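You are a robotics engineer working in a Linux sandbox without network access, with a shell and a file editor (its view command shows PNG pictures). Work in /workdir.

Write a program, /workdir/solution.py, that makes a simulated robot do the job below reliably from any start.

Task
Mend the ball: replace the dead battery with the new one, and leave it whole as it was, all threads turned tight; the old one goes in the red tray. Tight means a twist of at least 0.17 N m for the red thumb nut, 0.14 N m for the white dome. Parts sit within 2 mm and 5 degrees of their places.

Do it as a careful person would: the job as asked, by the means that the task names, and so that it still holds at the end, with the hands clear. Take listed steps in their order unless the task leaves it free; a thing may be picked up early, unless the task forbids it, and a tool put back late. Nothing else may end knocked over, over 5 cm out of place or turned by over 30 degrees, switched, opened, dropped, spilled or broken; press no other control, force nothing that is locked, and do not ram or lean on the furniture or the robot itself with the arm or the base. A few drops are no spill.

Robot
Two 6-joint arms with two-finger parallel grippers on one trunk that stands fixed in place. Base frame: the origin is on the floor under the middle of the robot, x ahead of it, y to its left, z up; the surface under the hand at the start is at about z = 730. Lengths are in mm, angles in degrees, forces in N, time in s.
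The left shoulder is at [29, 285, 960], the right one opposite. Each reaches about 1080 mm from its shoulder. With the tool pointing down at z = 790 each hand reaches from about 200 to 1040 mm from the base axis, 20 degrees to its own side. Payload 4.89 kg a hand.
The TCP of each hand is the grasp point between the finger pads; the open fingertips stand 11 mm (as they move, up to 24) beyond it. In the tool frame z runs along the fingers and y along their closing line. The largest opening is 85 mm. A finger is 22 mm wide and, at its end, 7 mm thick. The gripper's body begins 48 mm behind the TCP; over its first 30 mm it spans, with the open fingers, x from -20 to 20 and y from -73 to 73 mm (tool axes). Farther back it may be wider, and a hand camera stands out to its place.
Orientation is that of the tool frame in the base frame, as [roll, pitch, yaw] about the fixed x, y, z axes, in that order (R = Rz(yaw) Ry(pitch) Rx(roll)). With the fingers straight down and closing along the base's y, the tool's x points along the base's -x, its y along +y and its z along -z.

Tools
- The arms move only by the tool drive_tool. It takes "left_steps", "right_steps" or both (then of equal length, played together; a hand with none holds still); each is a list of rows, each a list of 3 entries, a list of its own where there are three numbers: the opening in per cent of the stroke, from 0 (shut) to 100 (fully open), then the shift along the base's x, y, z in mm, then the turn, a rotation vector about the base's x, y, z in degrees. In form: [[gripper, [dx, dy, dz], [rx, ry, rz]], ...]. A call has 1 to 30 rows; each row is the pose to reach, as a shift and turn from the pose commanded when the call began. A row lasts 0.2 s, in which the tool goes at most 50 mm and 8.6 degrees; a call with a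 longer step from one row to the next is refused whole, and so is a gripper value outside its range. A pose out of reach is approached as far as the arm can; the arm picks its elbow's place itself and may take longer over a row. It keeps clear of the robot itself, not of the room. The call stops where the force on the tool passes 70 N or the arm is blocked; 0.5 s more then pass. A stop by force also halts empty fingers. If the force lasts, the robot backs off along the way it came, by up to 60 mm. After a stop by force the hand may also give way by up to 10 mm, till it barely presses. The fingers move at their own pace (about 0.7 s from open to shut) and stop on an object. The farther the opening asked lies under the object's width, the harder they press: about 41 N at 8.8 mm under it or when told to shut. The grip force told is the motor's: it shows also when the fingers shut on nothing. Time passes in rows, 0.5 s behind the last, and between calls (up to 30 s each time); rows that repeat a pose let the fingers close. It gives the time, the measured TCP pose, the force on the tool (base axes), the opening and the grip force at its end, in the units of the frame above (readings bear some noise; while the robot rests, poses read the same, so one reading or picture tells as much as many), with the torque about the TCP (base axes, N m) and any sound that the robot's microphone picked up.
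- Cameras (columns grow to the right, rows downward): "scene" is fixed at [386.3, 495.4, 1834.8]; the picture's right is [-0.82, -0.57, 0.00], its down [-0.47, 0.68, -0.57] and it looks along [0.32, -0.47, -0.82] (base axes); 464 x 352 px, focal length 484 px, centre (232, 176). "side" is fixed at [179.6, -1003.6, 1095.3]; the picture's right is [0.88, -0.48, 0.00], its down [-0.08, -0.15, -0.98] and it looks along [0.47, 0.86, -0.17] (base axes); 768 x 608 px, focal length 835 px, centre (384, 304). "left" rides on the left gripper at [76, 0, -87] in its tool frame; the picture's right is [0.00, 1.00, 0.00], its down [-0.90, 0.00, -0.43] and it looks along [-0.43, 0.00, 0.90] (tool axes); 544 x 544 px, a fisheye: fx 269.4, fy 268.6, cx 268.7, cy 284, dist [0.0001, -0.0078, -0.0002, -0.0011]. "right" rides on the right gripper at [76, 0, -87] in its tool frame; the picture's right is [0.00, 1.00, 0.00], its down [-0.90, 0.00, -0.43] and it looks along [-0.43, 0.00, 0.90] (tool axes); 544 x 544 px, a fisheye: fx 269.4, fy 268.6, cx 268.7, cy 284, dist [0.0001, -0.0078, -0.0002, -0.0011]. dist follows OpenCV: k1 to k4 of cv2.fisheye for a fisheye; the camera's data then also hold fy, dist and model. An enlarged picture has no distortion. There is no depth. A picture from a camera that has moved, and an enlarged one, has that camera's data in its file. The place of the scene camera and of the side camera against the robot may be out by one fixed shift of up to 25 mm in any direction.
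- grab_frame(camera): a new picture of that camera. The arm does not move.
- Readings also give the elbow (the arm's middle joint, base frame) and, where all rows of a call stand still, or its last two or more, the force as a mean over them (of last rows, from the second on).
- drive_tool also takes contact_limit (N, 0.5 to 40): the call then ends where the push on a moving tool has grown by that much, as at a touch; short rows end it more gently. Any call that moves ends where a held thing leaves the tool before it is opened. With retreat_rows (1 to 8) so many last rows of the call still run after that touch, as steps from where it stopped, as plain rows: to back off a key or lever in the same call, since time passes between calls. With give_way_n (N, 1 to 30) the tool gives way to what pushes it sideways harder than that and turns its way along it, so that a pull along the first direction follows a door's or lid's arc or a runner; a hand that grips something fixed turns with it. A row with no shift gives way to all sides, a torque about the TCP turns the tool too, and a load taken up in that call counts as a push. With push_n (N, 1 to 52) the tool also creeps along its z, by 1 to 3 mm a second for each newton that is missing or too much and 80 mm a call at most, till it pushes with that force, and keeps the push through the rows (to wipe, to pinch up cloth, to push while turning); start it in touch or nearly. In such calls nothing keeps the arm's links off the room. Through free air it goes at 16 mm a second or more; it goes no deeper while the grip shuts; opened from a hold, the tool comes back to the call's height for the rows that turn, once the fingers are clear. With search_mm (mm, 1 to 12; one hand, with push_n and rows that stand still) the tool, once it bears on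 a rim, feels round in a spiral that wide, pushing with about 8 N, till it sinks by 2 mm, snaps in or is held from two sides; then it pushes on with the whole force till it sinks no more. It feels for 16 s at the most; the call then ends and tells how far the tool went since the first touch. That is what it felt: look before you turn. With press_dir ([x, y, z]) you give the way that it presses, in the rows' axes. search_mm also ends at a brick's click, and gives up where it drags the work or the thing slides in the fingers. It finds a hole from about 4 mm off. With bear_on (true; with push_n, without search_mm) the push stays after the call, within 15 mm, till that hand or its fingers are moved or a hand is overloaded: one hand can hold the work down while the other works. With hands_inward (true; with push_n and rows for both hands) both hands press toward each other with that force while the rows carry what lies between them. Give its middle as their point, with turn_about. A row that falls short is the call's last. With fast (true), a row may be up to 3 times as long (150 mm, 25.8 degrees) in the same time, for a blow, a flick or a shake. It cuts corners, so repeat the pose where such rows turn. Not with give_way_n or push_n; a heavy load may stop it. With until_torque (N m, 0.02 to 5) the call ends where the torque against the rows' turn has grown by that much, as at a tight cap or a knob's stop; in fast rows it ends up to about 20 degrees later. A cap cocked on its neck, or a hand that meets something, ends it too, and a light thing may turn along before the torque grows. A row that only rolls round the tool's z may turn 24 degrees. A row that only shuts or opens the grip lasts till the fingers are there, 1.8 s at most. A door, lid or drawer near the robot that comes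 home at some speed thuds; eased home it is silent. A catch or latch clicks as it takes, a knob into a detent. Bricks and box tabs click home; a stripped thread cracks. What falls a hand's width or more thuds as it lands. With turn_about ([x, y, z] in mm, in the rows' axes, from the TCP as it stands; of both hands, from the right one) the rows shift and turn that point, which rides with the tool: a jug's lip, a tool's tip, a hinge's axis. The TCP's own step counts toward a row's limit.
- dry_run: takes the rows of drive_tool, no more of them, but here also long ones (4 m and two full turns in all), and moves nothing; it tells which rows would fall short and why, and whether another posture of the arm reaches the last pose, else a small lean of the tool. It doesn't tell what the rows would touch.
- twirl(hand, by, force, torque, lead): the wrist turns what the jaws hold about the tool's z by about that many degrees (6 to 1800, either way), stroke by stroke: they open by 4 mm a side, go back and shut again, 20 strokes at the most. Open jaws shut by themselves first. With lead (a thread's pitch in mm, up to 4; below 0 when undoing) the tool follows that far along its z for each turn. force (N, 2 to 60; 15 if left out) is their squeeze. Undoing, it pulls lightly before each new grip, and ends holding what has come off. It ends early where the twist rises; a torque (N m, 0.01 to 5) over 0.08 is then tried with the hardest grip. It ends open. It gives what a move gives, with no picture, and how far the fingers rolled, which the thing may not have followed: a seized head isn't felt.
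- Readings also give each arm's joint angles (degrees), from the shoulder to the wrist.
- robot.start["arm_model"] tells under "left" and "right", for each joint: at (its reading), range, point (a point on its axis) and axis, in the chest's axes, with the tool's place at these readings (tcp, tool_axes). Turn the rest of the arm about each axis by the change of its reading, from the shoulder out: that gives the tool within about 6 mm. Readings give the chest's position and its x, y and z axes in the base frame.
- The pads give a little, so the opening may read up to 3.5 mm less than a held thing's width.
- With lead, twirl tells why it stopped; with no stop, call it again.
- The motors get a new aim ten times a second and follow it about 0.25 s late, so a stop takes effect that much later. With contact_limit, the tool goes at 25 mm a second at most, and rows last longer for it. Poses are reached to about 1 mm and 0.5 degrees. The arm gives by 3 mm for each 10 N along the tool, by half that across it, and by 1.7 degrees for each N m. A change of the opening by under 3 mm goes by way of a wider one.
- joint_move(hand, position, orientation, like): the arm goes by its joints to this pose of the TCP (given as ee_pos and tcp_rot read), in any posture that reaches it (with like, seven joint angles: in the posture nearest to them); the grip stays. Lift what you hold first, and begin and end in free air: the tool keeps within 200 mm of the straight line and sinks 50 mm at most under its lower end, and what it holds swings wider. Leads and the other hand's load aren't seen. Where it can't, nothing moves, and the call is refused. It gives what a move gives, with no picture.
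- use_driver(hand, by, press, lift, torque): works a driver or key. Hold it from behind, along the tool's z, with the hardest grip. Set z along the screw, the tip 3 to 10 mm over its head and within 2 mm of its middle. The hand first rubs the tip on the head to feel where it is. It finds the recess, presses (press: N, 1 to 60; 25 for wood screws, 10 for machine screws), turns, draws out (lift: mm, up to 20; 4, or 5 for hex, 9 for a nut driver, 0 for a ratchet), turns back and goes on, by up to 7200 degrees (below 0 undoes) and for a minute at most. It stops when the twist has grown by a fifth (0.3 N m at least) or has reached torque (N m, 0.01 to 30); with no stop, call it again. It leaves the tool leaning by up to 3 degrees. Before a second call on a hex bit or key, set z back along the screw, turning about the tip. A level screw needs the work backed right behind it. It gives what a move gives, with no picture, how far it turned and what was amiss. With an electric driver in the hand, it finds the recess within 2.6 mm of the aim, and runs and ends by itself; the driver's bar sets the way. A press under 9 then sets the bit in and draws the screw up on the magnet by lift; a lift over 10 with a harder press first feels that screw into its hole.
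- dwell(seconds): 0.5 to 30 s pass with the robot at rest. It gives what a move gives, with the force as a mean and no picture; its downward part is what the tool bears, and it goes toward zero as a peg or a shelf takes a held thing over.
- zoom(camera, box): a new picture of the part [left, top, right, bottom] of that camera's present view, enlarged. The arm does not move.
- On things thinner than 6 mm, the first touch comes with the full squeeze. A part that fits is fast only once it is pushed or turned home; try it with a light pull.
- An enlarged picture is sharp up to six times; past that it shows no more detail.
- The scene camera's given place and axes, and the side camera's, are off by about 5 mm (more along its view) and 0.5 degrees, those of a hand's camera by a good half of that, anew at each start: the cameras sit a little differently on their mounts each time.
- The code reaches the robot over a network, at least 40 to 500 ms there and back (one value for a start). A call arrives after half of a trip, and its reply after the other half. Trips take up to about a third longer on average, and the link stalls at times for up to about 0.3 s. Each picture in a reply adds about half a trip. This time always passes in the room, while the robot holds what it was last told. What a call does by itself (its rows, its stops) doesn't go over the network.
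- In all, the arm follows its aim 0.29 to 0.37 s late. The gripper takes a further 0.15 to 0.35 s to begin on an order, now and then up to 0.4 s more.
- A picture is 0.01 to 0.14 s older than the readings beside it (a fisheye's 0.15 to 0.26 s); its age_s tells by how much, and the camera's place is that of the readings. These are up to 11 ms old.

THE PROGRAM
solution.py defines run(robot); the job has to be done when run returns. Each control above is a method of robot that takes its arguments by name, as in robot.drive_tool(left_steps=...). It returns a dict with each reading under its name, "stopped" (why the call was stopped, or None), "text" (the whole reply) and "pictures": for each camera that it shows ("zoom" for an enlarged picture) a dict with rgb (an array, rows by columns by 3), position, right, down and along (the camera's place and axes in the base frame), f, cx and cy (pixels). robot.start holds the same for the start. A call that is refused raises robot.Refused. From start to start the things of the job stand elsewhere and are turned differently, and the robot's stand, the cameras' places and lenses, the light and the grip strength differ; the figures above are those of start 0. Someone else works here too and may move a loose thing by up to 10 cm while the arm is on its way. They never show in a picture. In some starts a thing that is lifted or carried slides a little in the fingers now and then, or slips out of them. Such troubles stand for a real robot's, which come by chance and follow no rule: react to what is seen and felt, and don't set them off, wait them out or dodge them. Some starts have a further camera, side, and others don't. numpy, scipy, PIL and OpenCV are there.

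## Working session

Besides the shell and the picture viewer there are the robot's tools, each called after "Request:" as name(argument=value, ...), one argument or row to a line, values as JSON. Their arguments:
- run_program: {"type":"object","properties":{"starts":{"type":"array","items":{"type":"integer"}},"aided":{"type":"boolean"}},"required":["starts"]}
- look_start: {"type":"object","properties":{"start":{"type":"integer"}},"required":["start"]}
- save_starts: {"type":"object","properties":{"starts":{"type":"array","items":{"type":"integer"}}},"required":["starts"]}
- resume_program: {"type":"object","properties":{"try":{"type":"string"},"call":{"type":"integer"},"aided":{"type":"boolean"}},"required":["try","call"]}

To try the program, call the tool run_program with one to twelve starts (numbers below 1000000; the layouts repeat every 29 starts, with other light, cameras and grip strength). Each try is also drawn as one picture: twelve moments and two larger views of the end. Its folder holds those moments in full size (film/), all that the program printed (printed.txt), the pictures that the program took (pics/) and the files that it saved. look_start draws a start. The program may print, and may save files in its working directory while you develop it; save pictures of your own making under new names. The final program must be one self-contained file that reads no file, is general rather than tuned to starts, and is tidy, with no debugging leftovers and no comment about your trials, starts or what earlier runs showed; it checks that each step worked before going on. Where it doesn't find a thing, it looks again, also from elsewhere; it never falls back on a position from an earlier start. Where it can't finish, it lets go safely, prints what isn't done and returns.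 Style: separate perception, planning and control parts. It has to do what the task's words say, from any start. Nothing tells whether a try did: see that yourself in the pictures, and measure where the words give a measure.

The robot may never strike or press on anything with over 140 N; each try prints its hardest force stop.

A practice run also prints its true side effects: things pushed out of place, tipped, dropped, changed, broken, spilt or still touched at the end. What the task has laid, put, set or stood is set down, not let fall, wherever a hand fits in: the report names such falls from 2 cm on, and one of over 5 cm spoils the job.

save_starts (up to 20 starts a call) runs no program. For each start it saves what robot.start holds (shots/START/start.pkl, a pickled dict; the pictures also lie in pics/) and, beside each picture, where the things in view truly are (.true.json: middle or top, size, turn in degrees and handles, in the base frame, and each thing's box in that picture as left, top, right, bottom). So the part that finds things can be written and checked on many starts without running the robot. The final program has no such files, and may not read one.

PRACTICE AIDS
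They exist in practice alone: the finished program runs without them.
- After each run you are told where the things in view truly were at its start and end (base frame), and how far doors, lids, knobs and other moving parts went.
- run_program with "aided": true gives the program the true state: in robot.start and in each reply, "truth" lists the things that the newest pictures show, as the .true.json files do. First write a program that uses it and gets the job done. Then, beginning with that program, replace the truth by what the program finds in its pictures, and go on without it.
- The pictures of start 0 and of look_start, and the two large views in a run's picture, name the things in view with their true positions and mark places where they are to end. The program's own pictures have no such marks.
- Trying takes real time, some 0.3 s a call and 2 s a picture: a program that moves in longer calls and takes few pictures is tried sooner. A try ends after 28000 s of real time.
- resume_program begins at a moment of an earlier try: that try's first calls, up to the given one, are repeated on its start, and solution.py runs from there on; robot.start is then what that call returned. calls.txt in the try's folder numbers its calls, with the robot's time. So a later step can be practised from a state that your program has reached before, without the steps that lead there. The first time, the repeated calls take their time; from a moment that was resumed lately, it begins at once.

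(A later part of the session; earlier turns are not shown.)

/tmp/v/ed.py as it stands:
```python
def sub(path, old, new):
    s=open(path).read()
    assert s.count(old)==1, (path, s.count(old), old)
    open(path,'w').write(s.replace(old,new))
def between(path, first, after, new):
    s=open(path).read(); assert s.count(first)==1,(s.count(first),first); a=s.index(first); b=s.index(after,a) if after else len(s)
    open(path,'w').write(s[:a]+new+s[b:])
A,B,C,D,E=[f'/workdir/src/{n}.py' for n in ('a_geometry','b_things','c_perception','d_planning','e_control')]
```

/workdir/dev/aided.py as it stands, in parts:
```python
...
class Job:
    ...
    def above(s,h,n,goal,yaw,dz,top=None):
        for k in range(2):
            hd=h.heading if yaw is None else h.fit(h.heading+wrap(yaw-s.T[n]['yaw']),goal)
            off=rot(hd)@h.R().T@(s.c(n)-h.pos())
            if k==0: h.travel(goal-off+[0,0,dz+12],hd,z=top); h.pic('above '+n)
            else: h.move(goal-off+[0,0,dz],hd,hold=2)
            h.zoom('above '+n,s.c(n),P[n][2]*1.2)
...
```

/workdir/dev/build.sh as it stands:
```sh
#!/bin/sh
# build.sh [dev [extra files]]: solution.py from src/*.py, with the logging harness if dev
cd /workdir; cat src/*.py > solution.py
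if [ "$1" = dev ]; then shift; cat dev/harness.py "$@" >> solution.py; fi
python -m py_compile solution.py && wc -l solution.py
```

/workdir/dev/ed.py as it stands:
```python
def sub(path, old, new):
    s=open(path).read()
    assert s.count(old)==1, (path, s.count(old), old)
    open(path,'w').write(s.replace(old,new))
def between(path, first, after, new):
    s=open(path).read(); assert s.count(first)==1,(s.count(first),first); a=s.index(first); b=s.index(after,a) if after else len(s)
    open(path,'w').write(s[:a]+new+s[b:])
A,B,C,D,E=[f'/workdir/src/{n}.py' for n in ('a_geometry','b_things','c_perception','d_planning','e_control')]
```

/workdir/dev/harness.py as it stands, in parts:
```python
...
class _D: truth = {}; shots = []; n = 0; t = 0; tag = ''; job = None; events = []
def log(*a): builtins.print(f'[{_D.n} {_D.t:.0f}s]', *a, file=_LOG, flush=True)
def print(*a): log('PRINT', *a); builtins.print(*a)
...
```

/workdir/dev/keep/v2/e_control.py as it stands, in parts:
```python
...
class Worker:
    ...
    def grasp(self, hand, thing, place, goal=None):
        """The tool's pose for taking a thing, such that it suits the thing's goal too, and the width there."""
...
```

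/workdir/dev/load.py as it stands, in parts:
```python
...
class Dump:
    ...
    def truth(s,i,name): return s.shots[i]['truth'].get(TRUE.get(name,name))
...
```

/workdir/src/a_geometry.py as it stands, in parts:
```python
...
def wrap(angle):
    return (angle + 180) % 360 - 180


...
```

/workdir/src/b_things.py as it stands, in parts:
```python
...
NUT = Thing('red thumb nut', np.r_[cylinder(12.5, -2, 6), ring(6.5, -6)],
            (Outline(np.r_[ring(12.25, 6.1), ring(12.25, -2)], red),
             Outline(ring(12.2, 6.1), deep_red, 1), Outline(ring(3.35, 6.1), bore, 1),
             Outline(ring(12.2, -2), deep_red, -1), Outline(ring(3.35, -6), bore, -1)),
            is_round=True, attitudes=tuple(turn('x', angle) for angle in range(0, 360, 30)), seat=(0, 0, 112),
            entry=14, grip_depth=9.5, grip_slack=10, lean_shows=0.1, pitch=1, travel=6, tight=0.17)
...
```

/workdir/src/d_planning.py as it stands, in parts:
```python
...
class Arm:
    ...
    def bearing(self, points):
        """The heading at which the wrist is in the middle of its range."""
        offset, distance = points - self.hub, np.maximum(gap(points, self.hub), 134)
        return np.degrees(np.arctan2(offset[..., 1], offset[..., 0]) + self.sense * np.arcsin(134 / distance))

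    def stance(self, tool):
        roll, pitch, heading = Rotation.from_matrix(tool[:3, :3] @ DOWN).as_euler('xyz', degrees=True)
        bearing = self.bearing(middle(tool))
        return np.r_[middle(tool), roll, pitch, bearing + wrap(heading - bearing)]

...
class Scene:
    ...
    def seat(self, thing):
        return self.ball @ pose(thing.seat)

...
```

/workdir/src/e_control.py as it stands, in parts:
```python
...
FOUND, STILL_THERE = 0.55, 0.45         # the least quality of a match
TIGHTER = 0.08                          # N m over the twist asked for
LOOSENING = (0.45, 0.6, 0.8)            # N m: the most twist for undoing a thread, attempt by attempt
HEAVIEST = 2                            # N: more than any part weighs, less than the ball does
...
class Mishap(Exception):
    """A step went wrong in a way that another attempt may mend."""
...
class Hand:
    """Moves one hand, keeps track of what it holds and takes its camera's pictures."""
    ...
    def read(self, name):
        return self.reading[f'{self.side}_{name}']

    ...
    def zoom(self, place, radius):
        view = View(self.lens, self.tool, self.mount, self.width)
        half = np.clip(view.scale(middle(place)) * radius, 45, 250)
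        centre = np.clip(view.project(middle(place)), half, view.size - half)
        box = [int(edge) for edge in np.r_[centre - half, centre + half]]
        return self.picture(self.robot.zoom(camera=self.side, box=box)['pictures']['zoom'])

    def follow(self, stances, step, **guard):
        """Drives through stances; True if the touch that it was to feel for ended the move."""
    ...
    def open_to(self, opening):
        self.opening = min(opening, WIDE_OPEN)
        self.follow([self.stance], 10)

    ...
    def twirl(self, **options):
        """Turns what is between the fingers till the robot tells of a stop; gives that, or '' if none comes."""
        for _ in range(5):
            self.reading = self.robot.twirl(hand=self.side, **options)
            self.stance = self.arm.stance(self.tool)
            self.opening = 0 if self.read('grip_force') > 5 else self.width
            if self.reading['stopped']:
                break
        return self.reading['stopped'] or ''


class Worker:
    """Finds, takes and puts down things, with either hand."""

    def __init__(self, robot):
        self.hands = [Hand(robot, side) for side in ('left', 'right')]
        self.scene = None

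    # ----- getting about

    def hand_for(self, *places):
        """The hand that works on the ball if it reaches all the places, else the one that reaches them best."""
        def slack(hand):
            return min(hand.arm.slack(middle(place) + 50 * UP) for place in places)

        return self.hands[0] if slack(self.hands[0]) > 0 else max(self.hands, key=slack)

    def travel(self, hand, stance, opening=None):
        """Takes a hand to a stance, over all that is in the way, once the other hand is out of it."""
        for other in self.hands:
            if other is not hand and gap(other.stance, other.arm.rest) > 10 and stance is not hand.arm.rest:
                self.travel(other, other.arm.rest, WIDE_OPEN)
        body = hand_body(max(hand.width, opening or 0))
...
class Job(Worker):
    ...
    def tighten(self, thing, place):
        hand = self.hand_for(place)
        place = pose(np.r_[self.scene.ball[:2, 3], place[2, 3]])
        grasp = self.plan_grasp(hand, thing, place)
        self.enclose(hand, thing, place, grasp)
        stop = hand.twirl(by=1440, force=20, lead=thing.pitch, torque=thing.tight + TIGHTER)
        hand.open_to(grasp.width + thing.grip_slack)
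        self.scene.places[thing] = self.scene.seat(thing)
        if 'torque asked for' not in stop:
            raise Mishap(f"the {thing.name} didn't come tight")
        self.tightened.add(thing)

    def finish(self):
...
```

```bash
cd /workdir; for d in runs/034_start118 runs/035_start118 runs/037_start118 runs/036_start103; do echo $d; ls $d; cat $d/printed.txt | grep 'X' | cut -c1-330 | head -40; done
```

```text
runs/034_start118
calls.txt
dump.pkl
film
film.png
log.txt
pics
printed.txt
solution.py
runs/035_start118
calls.txt
dump.pkl
film
film.png
log.txt
pics
printed.txt
solution.py
runs/037_start118
calls.txt
dump.pkl
film
film.png
log.txt
pics
printed.txt
solution.py
runs/036_start103
calls.txt
dump.pkl
film
film.png
log.txt
pics
printed.txt
solution.py
```

```bash
cd /workdir; for d in runs/034_start118 runs/035_start118 runs/037_start118 runs/036_start103; do echo $d; cat $d/log.txt | grep 'X' | cut -c1-330 | head -40; done; grep -n -i 'went\|thread\|twist' runs/037_start118/calls.txt | head -5
```

```text
runs/034_start118
runs/035_start118
runs/037_start118
runs/036_start103
```

```bash
cd /workdir; for d in runs/035_start118 runs/037_start118; do echo $d; wc $d/log.txt $d/printed.txt; head -c 5000 $d/log.txt; echo; head -c 3000 $d/printed.txt; done
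```

```text
runs/035_start118
  61  666 3553 runs/035_start118/log.txt
   1   44  213 runs/035_start118/printed.txt
  62  710 3766 total
[92 280s] ball [821.   -9.7 729.8] right resumed
[106 301s] open 0.012 ((-88.0, 842.0), -88.0)
[112 310s] closed -0.007 ((-89.0, 842.0), -89.0) 24.6
[117 318s] AT 3 -0.01 0.007 [0.4, 0.1, -0.1] 24.6 
[122 325s] AT 6 0.04 0.037 [0.4, -0.1, -0.1] 24.6 
[127 333s] AT 9 0.05 0.052 [-0.6, 0.0, -0.7] 24.6 
[132 340s] AT 12 0.12 0.053 [0.7, 0.1, -2.8] 24.6 
[138 347s] AT 15 0.14 0.068 [0.8, -0.3, -2.6] 24.6 ((-103.0, 843.0), -92.0)
[143 355s] AT 18 0.16 0.038 [1.8, -0.7, 0.5] 24.6 
[148 362s] AT 21 0.18 0.065 [0.8, 0.0, 0.0] 24.6 
[153 369s] AT 24 0.15 0.048 [-1.1, 0.7, 0.4] 24.6 
[158 376s] AT 27 0.11 0.0 [0.4, 0.1, 0.4] 24.6 
[164 384s] AT 30 0.06 -0.012 [-0.7, 0.1, -0.1] 24.4 ((-108.0, 842.0), -91.0)
[169 392s] AT 33 -0.03 -0.033 [-0.5, 0.2, 0.3] 24.0 
[174 400s] AT 36 -0.01 -0.025 [-1.1, -0.3, 0.9] 24.0 
[179 407s] AT 39 0.16 0.098 [1.0, 2.0, -0.4] 23.6 
[184 414s] AT 42 0.19 0.077 [1.0, 0.0, -0.9] 23.6 
[190 421s] AT 45 0.23 0.098 [0.2, 0.6, 0.1] 24.0 ((-114.0, 842.0), -92.0)
[195 429s] AT 48 0.19 0.092 [0.5, 1.3, 3.0] 24.0 
[200 436s] AT 51 0.26 0.105 [0.9, 0.2, 1.8] 24.0 
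[205 443s] AT 54 0.28 0.14 [0.2, -0.3, 3.6] 24.0 
[210 450s] AT 57 0.31 0.142 [1.3, 1.2, 2.8] 24.0 
[216 458s] AT 60 0.38 0.145 [-0.8, 1.7, 2.4] 24.0 ((-127.0, 842.0), -92.0)
[221 465s] AT 63 0.32 0.193 [0.7, 1.2, -0.6] 24.0 
[226 473s] AT 66 0.39 0.168 [0.9, 1.1, 0.5] 24.1 
[231 480s] AT 69 0.43 0.235 [0.6, 1.6, 0.1] 24.4 
[236 487s] AT 72 0.46 0.195 [0.6, -0.7, 2.7] 24.4 
[242 494s] AT 75 0.37 0.18 [0.5, -0.2, 0.3] 24.4 ((-137.0, 842.0), -92.0)
[247 502s] AT 78 0.34 0.182 [1.1, 0.1, 0.0] 24.9 
[252 509s] AT 81 0.31 0.165 [-1.4, 2.3, -0.2] 24.9 
[257 516s] AT 84 0.19 0.155 [-1.2, 1.4, 0.5] 24.9 
[262 523s] AT 87 0.18 0.087 [1.7, -1.3, 0.5] 24.9 
[268 531s] AT 90 0.19 0.082 [0.3, 0.5, 0.1] 24.9 ((-138.0, 842.0), -91.0)
[273 538s] AT 93 0.11 0.033 [-0.3, -0.5, -0.3] 24.9 
[278 546s] AT 96 0.04 -0.015 [0.3, 0.4, 0.8] 24.3 
[283 553s] AT 99 0.01 -0.03 [-0.3, 1.0, -0.1] 24.1 
[288 560s] AT 102 0.05 0.008 [-0.3, 0.8, -0.9] 24.1 
[294 568s] AT 105 0.18 0.17 [-0.3, -0.1, -1.1] 24.1 ((-138.0, 842.0), -92.0)
[299 576s] AT 108 0.34 0.178 [-0.8, -1.0, -0.4] 24.1 
[304 583s] AT 111 0.48 0.203 [0.0, -0.4, -0.6] 24.3 
[309 590s] AT 114 0.47 0.21 [0.3, -0.6, -0.8] 24.3 
[314 597s] AT 117 0.43 0.193 [0.0, 0.1, -0.1] 24.5 
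[320 604s] AT 120 0.28 0.193 [-0.4, -0.5, -0.9] 24.5 ((-142.0, 842.0), -92.0)
[325 612s] AT 123 0.25 0.185 [0.1, 0.8, -0.4] 24.5 
[330 620s] AT 126 0.27 0.155 [0.7, 1.5, -0.5] 24.5 
[335 627s] AT 129 0.2 0.145 [0.0, -0.5, 0.8] 24.5 
[340 634s] AT 132 0.12 0.075 [-0.2, -0.2, -1.5] 24.5 
[346 641s] AT 135 0.04 0.02 [-0.2, -0.2, -0.7] 24.5 ((-143.0, 842.0), -92.0)
[351 649s] AT 138 0.02 -0.013 [-0.2, 0.9, -0.5] 24.1 
[356 656s] AT 141 -0.05 0.008 [-0.3, -0.9, -0.2] 23.9 
[361 664s] AT 144 0.18 0.075 [1.0, -0.4, 3.0] 23.3 
[366 672s] AT 147 0.28 0.188 [0.3, 1.0, 2.9] 24.0 
[372 679s] AT 150 0.38 0.242 [1.0, 1.2, 4.0] 24.0 ((-144.0, 842.0), -92.0)
[377 687s] AT 153 0.38 0.215 [0.4, 0.8, 3.2] 24.3 
[382 694s] AT 156 0.28 0.21 [0.4, -0.1, 2.2] 24.3 
[387 701s] AT 159 0.36 0.198 [-0.3, 1.0, -1.0] 24.8 
[392 708s] AT 162 0.3 0.215 [0.3, -0.5, 0.0] 24.8 
[398 716s] AT 165 0.22 0.15 [0.6, 1.4, -0.4] 24.8 ((-147.0, 842.0), -92.0)
[412 736s] open 0.001 ((-146.0, 842.0), -91.0)
[416 749s] PRINT Not done: take off the red thumb nut, take off the deck, put the dead battery in the tray, fit the new battery, fit the deck, fit the red thumb nut, fit the white dome, see that the dead battery lies in the tray.
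[416 749s] cpu 3 pictures 14

Not done: take off the red thumb nut, take off the deck, put the dead battery in the tray, fit the new battery, fit the deck, fit the red thumb nut, fit the white dome, see that the dead battery lies in the tray.
runs/037_start118
  47  678 3458 runs/037_start118/log.txt
   1   44  213 runs/037_start118/printed.txt
  48  722 3671 total
[92 280s] ball [821.   -9.7 729.8] right resumed
[93 280s] start ('past seat -0', [821.0, -10.0, 842.0], -88.0, 0)
[94 295s]   STOP twirl the twist at the wrist rose to the torque asked for []
[94 295s]   twirl 9.0
[95 295s] TW 0.25 the twist at the wrist rose to the torque asked for 9.0 2 [] ('past seat 29', [821.0, -9.0, 842.0], -88.0, 0)
[96 308s]   STOP twirl the twist at the wrist rose to the torque asked for []
[96 308s]   twirl 1.0
[97 308s] TW 0.25 the twist at the wrist rose to the torque asked for 1.0 2 [] ('past seat 37', [821.0, -10.0, 842.0], -89.0, 0)
[98 322s]   STOP twirl the twist at the wrist rose to the torque asked for []
[98 322s]   twirl 0.0
[99 322s] TW 0.25 the twist at the wrist rose to the torque asked for 0.0 2 [] ('past seat 43', [821.0, -10.0, 842.0], -90.0, 0)
[100 335s]   STOP twirl the twist at the wrist rose to the torque asked for []
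[100 335s]   twirl 1.0
[101 335s] TW 0.3 the twist at the wrist rose to the torque asked for 1.0 2 [] ('past seat 44', [821.0, -10.0, 842.0], -88.0, 0)
[102 349s]   STOP twirl the twist at the wrist rose to the torque asked for []
[102 349s]   twirl 1.0
[103 349s] TW 0.3 the twist at the wrist rose to the torque asked for 1.0 2 [] ('past seat 43', [821.0, -9.0, 842.0], -89.0, 0)
[104 364s]   STOP twirl the twist at the wrist rose to the torque asked for []
[104 364s]   twirl 9.0
[105 364s] TW 0.35 the twist at the wrist rose to the torque asked for 9.0 2 [] ('past seat 43', [821.0, -10.0, 842.0], -89.0, 0)
[106 377s]   STOP twirl the twist at the wrist rose to the torque asked for []
[106 377s]   twirl 1.0
[107 377s] TW 0.35 the twist at the wrist rose to the torque asked for 1.0 2 [] ('past seat 43', [821.0, -10.0, 842.0], -89.0, 0)
[108 394s]   STOP twirl the twist at the wrist rose to the torque asked for []
[108 394s]   twirl 49.0
[109 394s] TW 0.4 the twist at the wrist rose to the torque asked for 49.0 2 [] ('past seat 45', [821.0, -9.0, 842.0], -90.0, 0)
[110 408s]   STOP twirl the twist at the wrist rose to the torque asked for []
[110 408s]   twirl 1.0
[111 408s] TW 0.4 the twist at the wrist rose to the torque asked for 1.0 2 [] ('past seat 45', [821.0, -10.0, 842.0], -88.0, 0)
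[112 426s]   STOP twirl the twist at the wrist rose to the torque asked for []
[112 426s]   twirl 49.0
[113 426s] TW 0.5 the twist at the wrist rose to the torque asked for 49.0 2 [] ('past seat 45', [821.0, -9.0, 842.0], -89.0, 0)
[114 443s]   STOP twirl the twist at the wrist rose to the torque asked for []
[114 443s]   twirl 49.0
[115 443s] TW 0.5 the twist at the wrist rose to the torque asked for 49.0 2 [] ('past seat 46', [821.0, -10.0, 842.0], -89.0, 0)
[116 476s]   twirl 360.0
[117 476s] TW 0.6 None 360.0 3 [] ('past seat 48', [821.0, -10.0, 842.0], -91.0, 0)
[118 509s]   twirl 360.0
[119 509s] TW 0.6 None 360.0 3 [] ('past seat 50', [821.0, -10.0, 842.0], -91.0, 0)
[120 542s]   twirl 360.0
[121 542s] TW 0.8 None 360.0 3 [] ('past seat 52', [821.0, -10.0, 842.0], -91.0, 0)
[122 573s]   twirl 360.0
[123 573s] TW 0.8 None 360.0 3 [] ('past seat 53', [821.0, -10.0, 842.0], -91.0, 0)
[124 605s]   twirl 360.0
[125 605s] TW 1.0 None 360.0 3 [] ('past seat 55', [821.0, -10.0, 842.0], -91.0, 0)
[130 622s] PRINT Not done: take off the red thumb nut, take off the deck, put the dead battery in the tray, fit the new battery, fit the deck, fit the red thumb nut, fit the white dome, see that the dead battery lies in the tray.
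[130 622s] cpu 2 pictures 17

Not done: take off the red thumb nut, take off the deck, put the dead battery in the tray, fit the new battery, fit the deck, fit the red thumb nut, fit the white dome, see that the dead battery lies in the tray.
```

```bash
cd /workdir; mkdir -p dev/keep/v4; cp src/*.py dev/keep/v4/; sed -n '/^class Arm/,/^class Scene/p' src/d_planning.py | head -150; cat dev/harness.py; cat dev/mkresume.py
```

```text
class Arm:
    """Where an arm can take its hand."""

    def __init__(self, start, side):
        self.hub = np.add(start['chest position'], start['arm_model'][side]['point'][0])
        self.sense = np.sign(self.hub[1])
        self.rest = np.array([self.hub[0] + 450, self.hub[1], TABLE_Z + 290, 0, 0, 0])

    def slack(self, points, along=-UP):
        """How far inside the reach points lie, for fingers that point this way."""
        wrist = points - 242 * along
        bearing = np.radians(self.bearing(wrist))
        ahead = np.stack([np.cos(bearing), np.sin(bearing), 0 * bearing], axis=-1)
        link = np.cross(along, np.cross(UP, ahead))
        forearm = wrist - 100 * link / np.linalg.norm(link, axis=-1, keepdims=True) - self.hub
        return np.sqrt(815 ** 2 - forearm[..., 2] ** 2) - 2 - (forearm * ahead).sum(axis=-1)

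    def tool_slack(self, tool):
        return self.slack(middle(tool), tool[:3, 2])

    def within_reach(self, stance):
        outward = (stance[:2] - self.hub[:2]) / gap(stance, self.hub)
        return np.r_[stance[:2] + outward * min(self.tool_slack(tool_at(stance)), 0), stance[2:]]

    def bearing(self, points):
        """The heading at which the wrist is in the middle of its range."""
        offset, distance = points - self.hub, np.maximum(gap(points, self.hub), 134)
        return np.degrees(np.arctan2(offset[..., 1], offset[..., 0]) + self.sense * np.arcsin(134 / distance))

    def stance(self, tool):
        roll, pitch, heading = Rotation.from_matrix(tool[:3, :3] @ DOWN).as_euler('xyz', degrees=True)
        bearing = self.bearing(middle(tool))
        return np.r_[middle(tool), roll, pitch, bearing + wrap(heading - bearing)]

    def swing(self, tool):
        return self.stance(tool)[5] - self.bearing(middle(tool))

    def strain(self, tool):
        """How ill a pose suits the arm: a little by how far it turns the wrist, wholly if it is past a limit."""
        swing, lean = abs(self.swing(tool)), 180 - tilt_of(tool)
        return swing / 10 + TOO_MUCH * (swing + lean / 2 > 168 or self.tool_slack(tool) < 0)

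    def rows(self, stances, step):
        """The stances after the first, with as many between them as keep each step short."""
        rows = []
        for start, end in itertools.pairwise(stances):
            count = int(max(np.linalg.norm((end - start)[:3]) / step, np.abs(end - start)[3:].sum() / ROW_TURN)) + 1
            rows += [self.within_reach(stance) for stance in np.linspace(start, end, count + 1)[1:]]
        return rows


class Scene:


# ======================= DEV HARNESS (never part of the final file) =======================
import pickle, builtins, traceback, time as _time
np.set_printoptions(precision=1, suppress=True, linewidth=200)
_LOG = open('log.txt', 'w')
_NAMES = {'white dome': 'white dome', 'red thumb nut': 'red thumb nut', 'deck': 'electronics deck', 'dead battery': 'dead battery', 'new battery': 'new battery', 'red tray': 'red tray', 'knob': 'white dome'}
class _D: truth = {}; shots = []; n = 0; t = 0; tag = ''; job = None; events = []
def log(*a): builtins.print(f'[{_D.n} {_D.t:.0f}s]', *a, file=_LOG, flush=True)
def print(*a): log('PRINT', *a); builtins.print(*a)
class _Spy:
    def __init__(s, robot): s._r = robot; s.start = robot.start; s.Refused = robot.Refused; s._note(robot.start, 'start')
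    def _note(s, r, name):
        _D.t = r.get('t', _D.t)
        if r.get('stopped') and 'as much as was asked' not in r['stopped']: log('  STOP', name, r['stopped'][:160], [r.get(h.side + '_ee_pos') for h in (_D.job.hands if _D.job else []) if h.load])
        if name == 'twirl': log('  twirl', r.get('fingers rolled'))
        extra = [l for l in r['text'].split('\n') if 'heard' in l]
        if extra: log('  ', extra)
        held = [_NAMES[h.load.name] for h in (_D.job.hands if _D.job else []) if h.load]
        for t in r.get('truth') or []:
            o = _D.truth.get(t['name'])
            if o and t['name'] not in held and name != 'twirl' and 'centre' in t and 'centre' in o and (np.abs(np.subtract(o['centre'], t['centre'])).max() > 3 or abs(o['tilt'] - t['tilt']) > 3):
                log('  MOVED', t['name'], o['centre'], o['yaw'], '->', t['centre'], t['yaw'], t['tilt'])
            _D.truth[t['name']] = t
        return r
    def __getattr__(s, name):
        def call(**kw):
            _D.n += 1
            return s._note(getattr(s._r, name)(**kw), name)
        return call
def _err(thing, place):
    t = _D.truth.get(_NAMES[thing.name])
    if not t: return f'{middle(place)} yaw {yaw_of(place):.1f} tilt {tilt_of(place):.1f}'
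    return f"{middle(place)} err {middle(place) - t['centre']} yaw {0 if thing.is_round else wrap(yaw_of(place) - t['yaw']):.1f} tilt {tilt_of(place):.1f}/{t['tilt']}"
def _wrap(owner, name, after=None, before=None):
    f = owner[name] if isinstance(owner, dict) else getattr(owner, name)
    def g(*a, **k):
        old = _D.tag
        if before: _D.tag = before(*a, **k) or old
        try: r = f(*a, **k)
        finally: _D.tag = old
        if after: after(r, *a, **k)
        return r
    if isinstance(owner, dict): owner[name] = g
    else: setattr(owner, name, g)
def _keep(p, hand, data):
    d = {k: v for k, v in data.items() if k != 'rgb'}; d['png'] = cv2.imencode('.png', data['rgb'][..., ::-1])[1]
    sc = _D.job.scene
    _D.shots.append(dict(tag=_D.tag, side=hand.side, pic=d, call=_D.n, truth={k: v for k, v in _D.truth.items() if k in _NAMES.values() or k == 'ball robot'}, tool=hand.tool, mount=hand.mount.copy(), width=hand.width, cast=hand.cast,
                         ball=sc and sc.ball, places=sc and {k.name: v for k, v in sc.places.items()}, load=hand.load and (hand.load.name, hand.grip)))
    p.index = len(_D.shots) - 1
_fit0 = fit
def _fit(thing, pictures, guess, spread, *a, **k):
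    m = _fit0(thing, pictures, guess, spread, *a, **k)
    if _D.tag.split(' ')[0] in ('confirm', 'gauge', 'knob'):
        log('   ', _D.tag, [p.index for p in pictures], 'q %.2f' % m.quality, 'shift', middle(m.place) - middle(guess), _err(thing, m.place), '' if m.mount_change is None else m.mount_change)
        _D.events.append(dict(kind=_D.tag, thing=thing.name, pics=[p.index for p in pictures], guess=guess, place=m.place, q=m.quality))
    return m
fit = _fit
def _measured(m, thing, pictures, rough, z):
    log('    measure', thing.name, [p.index for p in pictures], 'q %.2f' % m.quality, 'rough off', middle(rough) - middle(m.place), _err(thing, m.place))
    _D.events.append(dict(kind='measure', thing=thing.name, pics=[p.index for p in pictures], guess=rough, place=m.place, q=m.quality))
_wrap(globals(), 'measure', _measured)
_wrap(Hand, 'picture', _keep)
_wrap(Worker, 'inspect', before=lambda s, t, r, k: 'inspect ' + t.name)
_wrap(Worker, 'confirm', before=lambda s, h, t, r: 'confirm ' + t.name)
_wrap(Worker, 'gauge', before=lambda s, h: 'gauge ' + h.load.name)
_wrap(Worker, 'glance', before=lambda s, h: 'glance')
_wrap(Worker, 'find_ball', before=lambda s: 'survey', after=lambda r, s: log('ball', middle(s.scene.ball), s.hands[0].side, [h.cast * 100 for h in s.hands]))
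_wrap(Worker, 'calibrate', before=lambda s: 'calib', after=lambda r, s: log('ball', middle(s.scene.ball)))
_wrap(Worker, 'fit_knob', before=lambda *a: 'knob')
_wrap(Worker, 'lower', after=lambda r, s, h, g, z: log('  lowered %.1f' % r, _err(h.load, h.load_place), 'F', h.read('ft_force'), 'stance', h.stance))
_wrap(Worker, 'plan_grasp', after=lambda g, s, h, t, p, *a: (g.oddness or tilt_of(g.tool) < 170) and log('  grasp odd %.0f width %.0f' % (g.oddness, g.width), h.arm.stance(g.tool), 'in ball frame', apply(np.linalg.inv(s.scene.ball), middle(p))))
_drive0 = Hand.drive
def _drive1(h, leg, guard):
    r = _drive0(h, leg, guard); off = np.abs(h.arm.stance(h.tool) - leg[-1])
    if not r and off.max() > 2.5: log('  SHORT', off, leg[-1])
    return r
Hand.drive = _drive1
_wrap(Hand, 'weigh', after=lambda r, h: log('  weight %.1f' % r))
_wrap(Worker, 'pick', after=lambda r, s, h, *a: log('  picked', h.side, h.width, h.stance))
for _n in ('take_off', 'put_in_tray', 'insert', 'tighten', 'set_upright'):
    if hasattr(Job, _n): _wrap(Job, _n, before=lambda s, t, p, _n=_n: log(_n, t.name))
_wrap(Job, '__init__', after=lambda r, s, robot: setattr(_D, 'job', s))
def _traced(name):
    f = getattr(Job, name)
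    def g(s):
        try: f(s)
        except (GiveUp, Mishap): raise
        except Exception: print(traceback.format_exc()); raise
    setattr(Job, name, g)
_traced('mend'); _traced('finish')
_run0 = run
def run(robot):
    try: _run0(_Spy(robot))
    except Exception: print(traceback.format_exc())
    finally:
        sc = _D.job.scene
        log('cpu %.0f' % _time.process_time(), 'pictures', len(_D.shots))
        pickle.dump(dict(shots=_D.shots, events=_D.events, scene=sc and dict(bare=sc.bare, ground=sc.ground, surroundings=sc.surroundings)), open('dump.pkl', 'wb'))
"""mkresume.py run call steps_left experiment.py: builds a dev solution.py that goes on from that call of that run"""
import sys,pickle,base64,zlib,subprocess,numpy as np
run,call,left,exp=sys.argv[1],int(sys.argv[2]),int(sys.argv[3]),sys.argv[4]
d=pickle.load(open(f'/workdir/runs/{run}/dump.pkl','rb')); st=pickle.load(open('/workdir/shots/0/start.pkl','rb'))
S=[s for s in d['shots'] if s['call']<=call]; last=S[-1]
hands={}
for side in ('left','right'):
    mine=[s for s in d['shots'] if s['side']==side]; lens={k:v for k,v in [s for s in mine if s['pic'].get('model')=='fisheye'][0]['pic'].items() if k!='png'}
    late=[s for s in mine if s['tag']!='calib' and s['call']>40]
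    hands[side]=dict(lens=lens,mount=(late or mine)[-1]['mount'],cast=mine[-1]['cast'])
log=open(f'/workdir/runs/{run}/log.txt').read().split('\n')
places=dict(last['places'])
for e in d['events']:
    if e['kind']=='measure' and e['q']>.55 and d['shots'][e['pics'][-1]]['call']<=call and e['pics'][-1]==len(S)-1: places[e['thing']]=e['place']
state=dict(hands=hands,first='left' if ' left ' in [l for l in log if '] ball [' in l][0] else 'right',ball=last['ball'],places=places,load=last['load'],side=last['side'],scene=d['scene'],left=left,call=call,
           arm_model=st['arm_model'],chest=st['chest position'])
def plain(o):
    if isinstance(o,np.ndarray): return ('A',o.tolist()) if o.size<100 else ('B',o.shape,str(o.dtype),o.tobytes())
    if isinstance(o,dict): return {k:plain(v) for k,v in o.items()}
    if isinstance(o,(list,tuple)): return [plain(v) for v in o]
    return o.item() if isinstance(o,np.generic) else o
blob=base64.b85encode(zlib.compress(pickle.dumps(plain(state),4),9)).decode()
open('/tmp/v/state.py','w').write(f'''
import base64, zlib
def _unplain(o):
    if isinstance(o, tuple): return np.array(o[1]) if o[0] == 'A' else np.frombuffer(o[3], o[2]).reshape(o[1]).copy()
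    if isinstance(o, dict): return {{k: _unplain(v) for k, v in o.items()}}
    return [_unplain(v) for v in o] if isinstance(o, list) else o
_S = _unplain(pickle.loads(zlib.decompress(base64.b85decode({blob!r}))))
_BY = {{t.name: t for t in (DOME, NUT, DECK, DEAD_BATTERY, NEW_BATTERY, TRAY)}}
_spy0 = _Spy.__init__
def _spy1(s, robot):
    _spy0(s, robot); _D.n = _S['call']
    s.start = dict(robot.start, arm_model=_S['arm_model'], pictures={{k: dict(h['lens'], rgb=np.zeros((544, 544, 3), np.uint8)) for k, h in _S['hands'].items()}})
    s.start.setdefault('chest position', _S['chest'])
_Spy.__init__ = _spy1
def _restore(s):
    s.scene = Scene(_S['ball']); s.scene.places = {{_BY[k]: v for k, v in _S['places'].items()}}
    for k, v in _S['scene'].items(): setattr(s.scene, k, v)
    s.hands.sort(key=lambda h: h.side != _S['first'])
    for h in s.hands:
        h.mount, h.cast = _S['hands'][h.side]['mount'], _S['hands'][h.side]['cast']
        h.opening = 0 if h.read('grip_force') > 5 else h.width
        if _S['load'] and h.side == _S['side']: h.hold(_BY[_S['load'][0]], _S['load'][1])
    s.to_do = s.to_do[-_S['left']:]
    log('ball', middle(s.scene.ball), s.hands[0].side, 'resumed')
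def _mend(s):
    _restore(s); experiment(s)
Job.mend = _mend
''')
subprocess.run(['/workdir/dev/build.sh','dev','/tmp/v/state.py',exp])
print('resume',run,'call',call,'last picture at call',last['call'],last['tag'],'load',last['load'] and last['load'][0],list(places))
```

```bash
cd /workdir; cat > /tmp/e.py <<'EOF'
exec(open('/workdir/dev/ed.py').read())
sub(E, '''TIGHTER = 0.08                          # N m over the twist asked for
''', '''SNUG = 0.3                              # N m: the twist at which twirling ends
TIGHTER = 0.06                          # N m: by how much the twist must pass the one asked for
LAST_TURN, LAST_TURN_STEP = 72, 4       # degrees: the most that a thread is turned on after twirling, and in what steps
''')
sub(E, '''        return self.reading['stopped'] or ''


class Worker:''', '''        return self.reading['stopped'] or ''

    def twist(self):
        """The twist that the fingers keep up, clockwise seen from above."""
        twists = []
        for _ in range(3):
            self.reading = self.robot.dwell(seconds=0.5)
            twists.append(self.read('moment')[2])
        return np.mean(twists)

    def wring(self, enough):
        """Grips hard and turns clockwise bit by bit, till enough twist stays; gives the greatest twist felt."""
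        self.follow([np.r_[self.stance[:5], self.arm.bearing(self.stance[:3]) + LAST_TURN / 2]], 10)
        self.open_to(0)
        twists = []
        for _ in range(LAST_TURN // LAST_TURN_STEP):
            self.follow([self.stance - (0, 0, 0, 0, 0, LAST_TURN_STEP)], 10)
            twists += [self.read('moment')[2], self.twist()]
            if twists[-1] > enough:
                break
        return max(twists)


class Worker:''')
sub(E, '''        stop = hand.twirl(by=1440, force=20, lead=thing.pitch, torque=thing.tight + TIGHTER)
        hand.open_to(grasp.width + thing.grip_slack)
        self.scene.places[thing] = self.scene.seat(thing)
        if 'torque asked for' not in stop:
            raise Mishap(f"the {thing.name} didn't come tight")
        self.tightened.add(thing)
''', '''        snug = 'torque asked for' in hand.twirl(by=1440, force=20, lead=thing.pitch, torque=SNUG)
        twist = hand.wring(thing.tight + TIGHTER) if snug else 0
        hand.open_to(grasp.width + thing.grip_slack)
        self.scene.places[thing] = self.scene.seat(thing)
        if twist < thing.tight + TIGHTER:
            raise Mishap(f"the {thing.name} didn't come tight")
        print(f'The {thing.name} is turned tight with {twist:.2f} N m.')
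        self.tightened.add(thing)
''')
EOF
python /tmp/e.py
cat > dev/x_theta.py <<'EOF'

_wring0 = Hand.wring
def _wring1(h, enough):
    def rel():
        h.zoom(_D.job.scene.seat(NUT), 60); a, b, c = _D.truth['red thumb nut'], _D.truth['electronics deck'], _D.truth['white dome']
        return 'nut past seat %.0f dome yaw %.0f' % (-wrap(a['yaw'] - b['yaw']), c['yaw'])
    log('X before', rel(), h.stance); n = _D.n
    r = _wring0(h, enough); log('X wring %.2f' % r, 'steps', (_D.n - n - 2) // 4, rel())
    return r
Hand.wring = _wring1
EOF
dev/build.sh dev dev/x_theta.py; awk 'length>120' src/*.py
```

```text
1647 solution.py
```

Request:
run_program(
  starts=[126,127,128,129],
  aided=true,
)

```text
start 126: the program ran to its end; ended at 1327 s after 397 calls; force stops 0; side effects: none; picture: runs/040_start126/film.png
truly, at the start (base frame, mm): new battery middle [851.0, 190.0, 744.0], turned 132.0 degrees; white dome middle [821.0, -10.0, 836.0], turned -90.0 degrees; ball scrap top [821.0, -190.0, 734.0], turned -90.0 degrees; blue blade fuse middle [610.0, -418.0, 749.0], turned 0.0 degrees; grey terminal plug middle [662.0, -418.0, 748.0], turned -90.0 degrees; plug-in relay middle [718.0, -418.0, 752.0], turned 0.0 degrees; green terminal plug middle [608.0, -472.0, 748.0], turned -90.0 degrees; round buzzer middle [664.0, -472.0, 749.0], turned -90.0 degrees; kitting plate middle [691.0, -445.0, 738.0], turned -90.0 degrees; red tray middle [821.0, -190.0, 744.0], turned -90.0 degrees; red blade fuse middle [718.0, -472.0, 749.0], turned 0.0 degrees; radio controller middle [773.0, -445.0, 747.0], turned -90.0 degrees; blue plug middle [651.0, 369.0, 736.0], turned 90.0 degrees; yellow plug middle [696.0, 359.0, 736.0], turned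 90.0 degrees; ball robot middle [821.0, -10.0, 790.0], turned -90.0 degrees; grey plug middle [741.0, 374.0, 736.0], turned -90.0 degrees
truly, at the end (base frame, mm): new battery middle [793.0, -9.0, 805.0], turned -91.0 degrees; white dome middle [821.0, -10.0, 836.0], turned -78.0 degrees; dead battery middle [820.0, -190.0, 748.0], turned -90.0 degrees; ball scrap top [821.0, -190.0, 734.0], turned -90.0 degrees; blue blade fuse middle [610.0, -418.0, 749.0], turned 0.0 degrees; green terminal plug middle [608.0, -472.0, 748.0], turned -90.0 degrees; grey terminal plug middle [662.0, -418.0, 748.0], turned -90.0 degrees; round buzzer middle [664.0, -472.0, 749.0], turned -90.0 degrees; blue plug middle [651.0, 369.0, 736.0], turned 90.0 degrees; plug-in relay middle [718.0, -418.0, 752.0], turned 0.0 degrees; kitting plate middle [691.0, -445.0, 738.0], turned -90.0 degrees; red blade fuse middle [718.0, -472.0, 749.0], turned 0.0 degrees; yellow plug middle [696.0, 359.0, 736.0], turned 90.0 degrees; grey plug middle [741.0, 374.0, 736.0], turned -90.0 degrees; radio controller middle [773.0, -445.0, 747.0], turned -90.0 degrees; green plug middle [786.0, 363.0, 736.0], turned 90.0 degrees
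The red thumb nut is turned tight with 0.41 N m.
The white dome is turned tight with 0.31 N m.
The ball is mended.

start 127: the program ran to its end; ended at 1375 s after 403 calls; force stops 0; side effects: none; picture: runs/040_start127/film.png
truly, at the start (base frame, mm): new battery middle [703.0, 116.0, 744.0], turned 154.0 degrees; white dome middle [821.0, 140.0, 836.0], turned -90.0 degrees; ball scrap top [821.0, -40.0, 734.0], turned -90.0 degrees; blue blade fuse middle [610.0, -268.0, 749.0], turned 0.0 degrees; grey terminal plug middle [662.0, -268.0, 748.0], turned -90.0 degrees; plug-in relay middle [718.0, -268.0, 752.0], turned 0.0 degrees; green terminal plug middle [608.0, -322.0, 748.0], turned -90.0 degrees; round buzzer middle [664.0, -322.0, 749.0], turned -90.0 degrees; kitting plate middle [691.0, -295.0, 738.0], turned -90.0 degrees; red blade fuse middle [718.0, -322.0, 749.0], turned 0.0 degrees; blue plug middle [651.0, 519.0, 736.0], turned 90.0 degrees; radio controller middle [773.0, -295.0, 747.0], turned -90.0 degrees; red tray middle [821.0, -40.0, 744.0], turned -90.0 degrees; yellow plug middle [696.0, 509.0, 736.0], turned 90.0 degrees; grey plug middle [741.0, 524.0, 736.0], turned -90.0 degrees; green plug middle [786.0, 513.0, 736.0], turned 90.0 degrees
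truly, at the end (base frame, mm): new battery middle [793.0, 141.0, 805.0], turned -91.0 degrees; electronics deck middle [821.0, 140.0, 828.0], turned -92.0 degrees; red thumb nut middle [821.0, 140.0, 842.0], turned -150.0 degrees; white dome middle [821.0, 140.0, 836.0], turned -94.0 degrees; dead battery middle [821.0, -40.0, 748.0], turned 90.0 degrees; ball scrap top [821.0, -40.0, 734.0], turned -90.0 degrees; green terminal plug middle [608.0, -322.0, 748.0], turned -90.0 degrees; blue blade fuse middle [610.0, -268.0, 749.0], turned 0.0 degrees; round buzzer middle [664.0, -322.0, 749.0], turned -90.0 degrees; blue plug middle [651.0, 519.0, 736.0], turned 90.0 degrees; grey terminal plug middle [662.0, -268.0, 748.0], turned -90.0 degrees; red blade fuse middle [718.0, -322.0, 749.0], turned 0.0 degrees; yellow plug middle [696.0, 509.0, 736.0], turned 90.0 degrees; kitting plate middle [691.0, -295.0, 738.0], turned -90.0 degrees; plug-in relay middle [718.0, -268.0, 752.0], turned 0.0 degrees; orange terminal plug middle [623.0, -658.0, 748.0], turned -90.0 degrees
The red thumb nut is turned tight with 0.38 N m.
Trying again: the white dome slipped out.
The white dome is turned tight with 0.62 N m.
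The ball is mended.

start 128: the program ran to its end; ended at 1195 s after 384 calls; force stops 0; side effects: none; picture: runs/040_start128/film.png
truly, at the start (base frame, mm): new battery middle [663.0, 53.0, 744.0], turned -119.0 degrees; white dome middle [821.0, 90.0, 836.0], turned -90.0 degrees; ball scrap top [821.0, -90.0, 734.0], turned -90.0 degrees; blue blade fuse middle [610.0, -318.0, 749.0], turned 0.0 degrees; grey terminal plug middle [662.0, -318.0, 748.0], turned -90.0 degrees; green terminal plug middle [608.0, -372.0, 748.0], turned -90.0 degrees; round buzzer middle [664.0, -372.0, 749.0], turned -90.0 degrees; plug-in relay middle [718.0, -318.0, 752.0], turned 0.0 degrees; kitting plate middle [691.0, -345.0, 738.0], turned -90.0 degrees; red blade fuse middle [718.0, -372.0, 749.0], turned 0.0 degrees; blue plug middle [651.0, 469.0, 736.0], turned 90.0 degrees; radio controller middle [773.0, -345.0, 747.0], turned -90.0 degrees; ball robot middle [821.0, 90.0, 790.0], turned -90.0 degrees; yellow plug middle [696.0, 459.0, 736.0], turned 90.0 degrees; red tray middle [821.0, -90.0, 744.0], turned -90.0 degrees; grey plug middle [741.0, 474.0, 736.0], turned -90.0 degrees
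truly, at the end (base frame, mm): new battery middle [793.0, 90.0, 805.0], turned -91.0 degrees; electronics deck middle [821.0, 90.0, 828.0], turned -92.0 degrees; red thumb nut middle [821.0, 90.0, 842.0], turned -117.0 degrees; white dome middle [821.0, 90.0, 836.0], turned -83.0 degrees; dead battery middle [821.0, -90.0, 748.0], turned 90.0 degrees; ball scrap top [821.0, -90.0, 734.0], turned -90.0 degrees; green terminal plug middle [608.0, -372.0, 748.0], turned -90.0 degrees; blue blade fuse middle [610.0, -318.0, 749.0], turned 0.0 degrees; round buzzer middle [664.0, -372.0, 749.0], turned -90.0 degrees; blue plug middle [651.0, 469.0, 736.0], turned 90.0 degrees; grey terminal plug middle [662.0, -318.0, 748.0], turned -90.0 degrees; yellow plug middle [696.0, 459.0, 736.0], turned 90.0 degrees; red blade fuse middle [718.0, -372.0, 749.0], turned 0.0 degrees; kitting plate middle [691.0, -345.0, 738.0], turned -90.0 degrees; plug-in relay middle [718.0, -318.0, 752.0], turned 0.0 degrees; grey plug middle [741.0, 474.0, 736.0], turned -90.0 degrees
The red thumb nut is turned tight with 0.36 N m.
The white dome is turned tight with 0.50 N m.
The ball is mended.

start 129: the program ran to its end; ended at 1190 s after 383 calls; force stops 0; side effects: none; picture: runs/040_start129/film.png
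truly, at the start (base frame, mm): new battery middle [682.0, 166.0, 744.0], turned -123.0 degrees; white dome middle [771.0, -60.0, 836.0], turned -90.0 degrees; ball scrap top [771.0, -240.0, 734.0], turned -90.0 degrees; grey terminal plug middle [613.0, -468.0, 748.0], turned -90.0 degrees; plug-in relay middle [668.0, -468.0, 752.0], turned 0.0 degrees; blue blade fuse middle [560.0, -468.0, 749.0], turned 0.0 degrees; blue plug middle [601.0, 319.0, 736.0], turned 90.0 degrees; yellow plug middle [646.0, 309.0, 736.0], turned 90.0 degrees; round buzzer middle [614.0, -522.0, 749.0], turned -90.0 degrees; red tray middle [771.0, -240.0, 744.0], turned -90.0 degrees; kitting plate middle [641.0, -495.0, 738.0], turned -90.0 degrees; red blade fuse middle [668.0, -522.0, 749.0], turned 0.0 degrees; green terminal plug middle [559.0, -522.0, 748.0], turned -90.0 degrees; radio controller middle [723.0, -495.0, 747.0], turned -90.0 degrees; grey plug middle [691.0, 324.0, 736.0], turned -90.0 degrees; green plug middle [736.0, 313.0, 736.0], turned 90.0 degrees
truly, at the end (base frame, mm): new battery middle [743.0, -60.0, 805.0], turned -91.0 degrees; white dome middle [771.0, -60.0, 836.0], turned -89.0 degrees; dead battery middle [771.0, -240.0, 748.0], turned -90.0 degrees; ball scrap top [771.0, -240.0, 734.0], turned -90.0 degrees; blue blade fuse middle [560.0, -468.0, 749.0], turned 0.0 degrees; green terminal plug middle [559.0, -522.0, 748.0], turned -90.0 degrees; grey terminal plug middle [613.0, -468.0, 748.0], turned -90.0 degrees; round buzzer middle [614.0, -522.0, 749.0], turned -90.0 degrees; plug-in relay middle [668.0, -468.0, 752.0], turned 0.0 degrees; blue plug middle [601.0, 319.0, 736.0], turned 90.0 degrees; kitting plate middle [641.0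, -495.0, 738.0], turned -90.0 degrees; red blade fuse middle [668.0, -522.0, 749.0], turned 0.0 degrees; yellow plug middle [646.0, 309.0, 736.0], turned 90.0 degrees; grey plug middle [691.0, 324.0, 736.0], turned -90.0 degrees; radio controller middle [723.0, -495.0, 747.0], turned -90.0 degrees; green plug middle [736.0, 313.0, 736.0], turned 90.0 degrees
The red thumb nut is turned tight with 0.43 N m.
The white dome is turned tight with 0.63 N m.
The ball is mended.
```

```bash
cd /workdir; for d in runs/040_*; do echo $d; grep -n 'X \|twirl\|tighten\|PRINT' $d/log.txt | cut -c1-200; done
```

```text
runs/040_start126
12:[64 201s]   STOP twirl it has come off its thread and is still held []
13:[64 201s]   twirl -520.0
24:[95 341s]   twirl -880.0
25:[96 404s]   twirl -720.0
26:[97 465s]   STOP twirl it has come off its thread and is still held []
27:[97 465s]   twirl -720.0
84:[251 859s] tighten red thumb nut
87:[257 937s]   twirl 1050.0
88:[258 1001s]   twirl 900.0
89:[259 1036s]   STOP twirl the twist at the wrist rose to the torque asked for []
90:[259 1036s]   twirl 253.0
91:[260 1036s] X before nut past seat 48 dome yaw -65 [820.6  -9.4 864.2  -0.8   0.   27.3]
92:[335 1139s] X wring 0.41 steps 18 nut past seat 63 dome yaw -65
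93:[336 1141s] PRINT The red thumb nut is turned tight with 0.41 N m.
105:[366 1210s] tighten white dome
108:[372 1268s]   STOP twirl the twist at the wrist rose to the torque asked for []
109:[372 1268s]   twirl 352.0
110:[373 1268s] X before nut past seat 63 dome yaw -75 [820.8  -9.6 883.1  -0.2   0.2   7.6]
111:[380 1278s] X wring 0.31 steps 1 nut past seat 63 dome yaw -78
112:[381 1281s] PRINT The white dome is turned tight with 0.31 N m.
116:[397 1327s] PRINT The ball is mended.
runs/040_start127
36:[60 191s]   STOP twirl it has come off its thread and is still held []
37:[60 191s]   twirl -520.0
48:[91 334s]   twirl -870.0
49:[92 398s]   twirl -730.0
50:[93 459s]   STOP twirl it has come off its thread and is still held []
51:[93 459s]   twirl -720.0
108:[241 845s] tighten red thumb nut
111:[247 924s]   twirl 1050.0
112:[248 988s]   twirl 900.0
113:[249 1024s]   STOP twirl the twist at the wrist rose to the torque asked for []
114:[249 1024s]   twirl 236.0
115:[250 1024s] X before nut past seat 46 dome yaw -66 [821.4 140.4 861.5  -0.2  -0.2  -9.4]
116:[325 1137s] X wring 0.38 steps 18 nut past seat 58 dome yaw -66
117:[326 1140s] PRINT The red thumb nut is turned tight with 0.38 N m.
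127:[346 1188s] PRINT Trying again: the white dome slipped out.
139:[372 1260s] tighten white dome
142:[378 1310s]   STOP twirl the twist at the wrist rose to the torque asked for []
143:[378 1310s]   twirl 361.0
144:[379 1310s] X before nut past seat 59 dome yaw -92 [821.4 140.3 883.1   0.5  -0.5 -31.2]
145:[386 1322s] X wring 0.62 steps 1 nut past seat 58 dome yaw -94
146:[387 1325s] PRINT The white dome is turned tight with 0.62 N m.
150:[403 1375s] PRINT The ball is mended.
runs/040_start128
16:[59 163s]   STOP twirl it has come off its thread and is still held []
17:[59 163s]   twirl -510.0
28:[90 299s]   twirl -870.0
29:[91 364s]   twirl -720.0
30:[92 426s]   STOP twirl it has come off its thread and is still held []
31:[92 426s]   twirl -720.0
90:[238 759s] tighten red thumb nut
93:[244 835s]   twirl 1050.0
94:[245 899s]   twirl 900.0
95:[246 936s]   STOP twirl the twist at the wrist rose to the torque asked for []
96:[246 936s]   twirl 253.0
97:[247 936s] X before nut past seat 15 dome yaw -74 [821.5  90.1 865.2  -0.5  -0.3 -34.1]
98:[322 1025s] X wring 0.36 steps 18 nut past seat 25 dome yaw -74
99:[323 1027s] PRINT The red thumb nut is turned tight with 0.36 N m.
111:[353 1090s] tighten white dome
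114:[359 1138s]   STOP twirl the twist at the wrist rose to the torque asked for []
115:[359 1138s]   twirl 357.0
116:[360 1138s] X before nut past seat 25 dome yaw -82 [821.1  89.7 883.2  -0.3  -0.2 -33.1]
117:[367 1147s] X wring 0.50 steps 1 nut past seat 25 dome yaw -83
118:[368 1149s] PRINT The white dome is turned tight with 0.50 N m.
122:[384 1195s] PRINT The ball is mended.
runs/040_start129
12:[57 164s]   STOP twirl it has come off its thread and is still held []
13:[57 164s]   twirl -510.0
24:[88 297s]   twirl -870.0
25:[89 373s]   twirl -900.0
26:[90 419s]   STOP twirl it has come off its thread and is still held []
27:[90 419s]   twirl -540.0
84:[238 758s] tighten red thumb nut
87:[244 831s]   twirl 1050.0
88:[245 894s]   twirl 900.0
89:[246 928s]   STOP twirl the twist at the wrist rose to the torque asked for []
90:[246 928s]   twirl 230.0
91:[247 928s] X before nut past seat 36 dome yaw -75 [771.8 -61.6 862.5   0.8  -0.1  39.4]
92:[322 1023s] X wring 0.43 steps 18 nut past seat 50 dome yaw -75
93:[323 1025s] PRINT The red thumb nut is turned tight with 0.43 N m.
105:[353 1089s] tighten white dome
108:[359 1136s]   STOP twirl the twist at the wrist rose to the torque asked for []
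109:[359 1136s]   twirl 360.0
110:[360 1136s] X before nut past seat 50 dome yaw -88 [771.8 -59.7 883.9  -0.1  -0.2  -4.4]
111:[367 1146s] X wring 0.63 steps 1 nut past seat 50 dome yaw -90
112:[368 1149s] PRINT The white dome is turned tight with 0.63 N m.
116:[383 1190s] PRINT The ball is mended.
```

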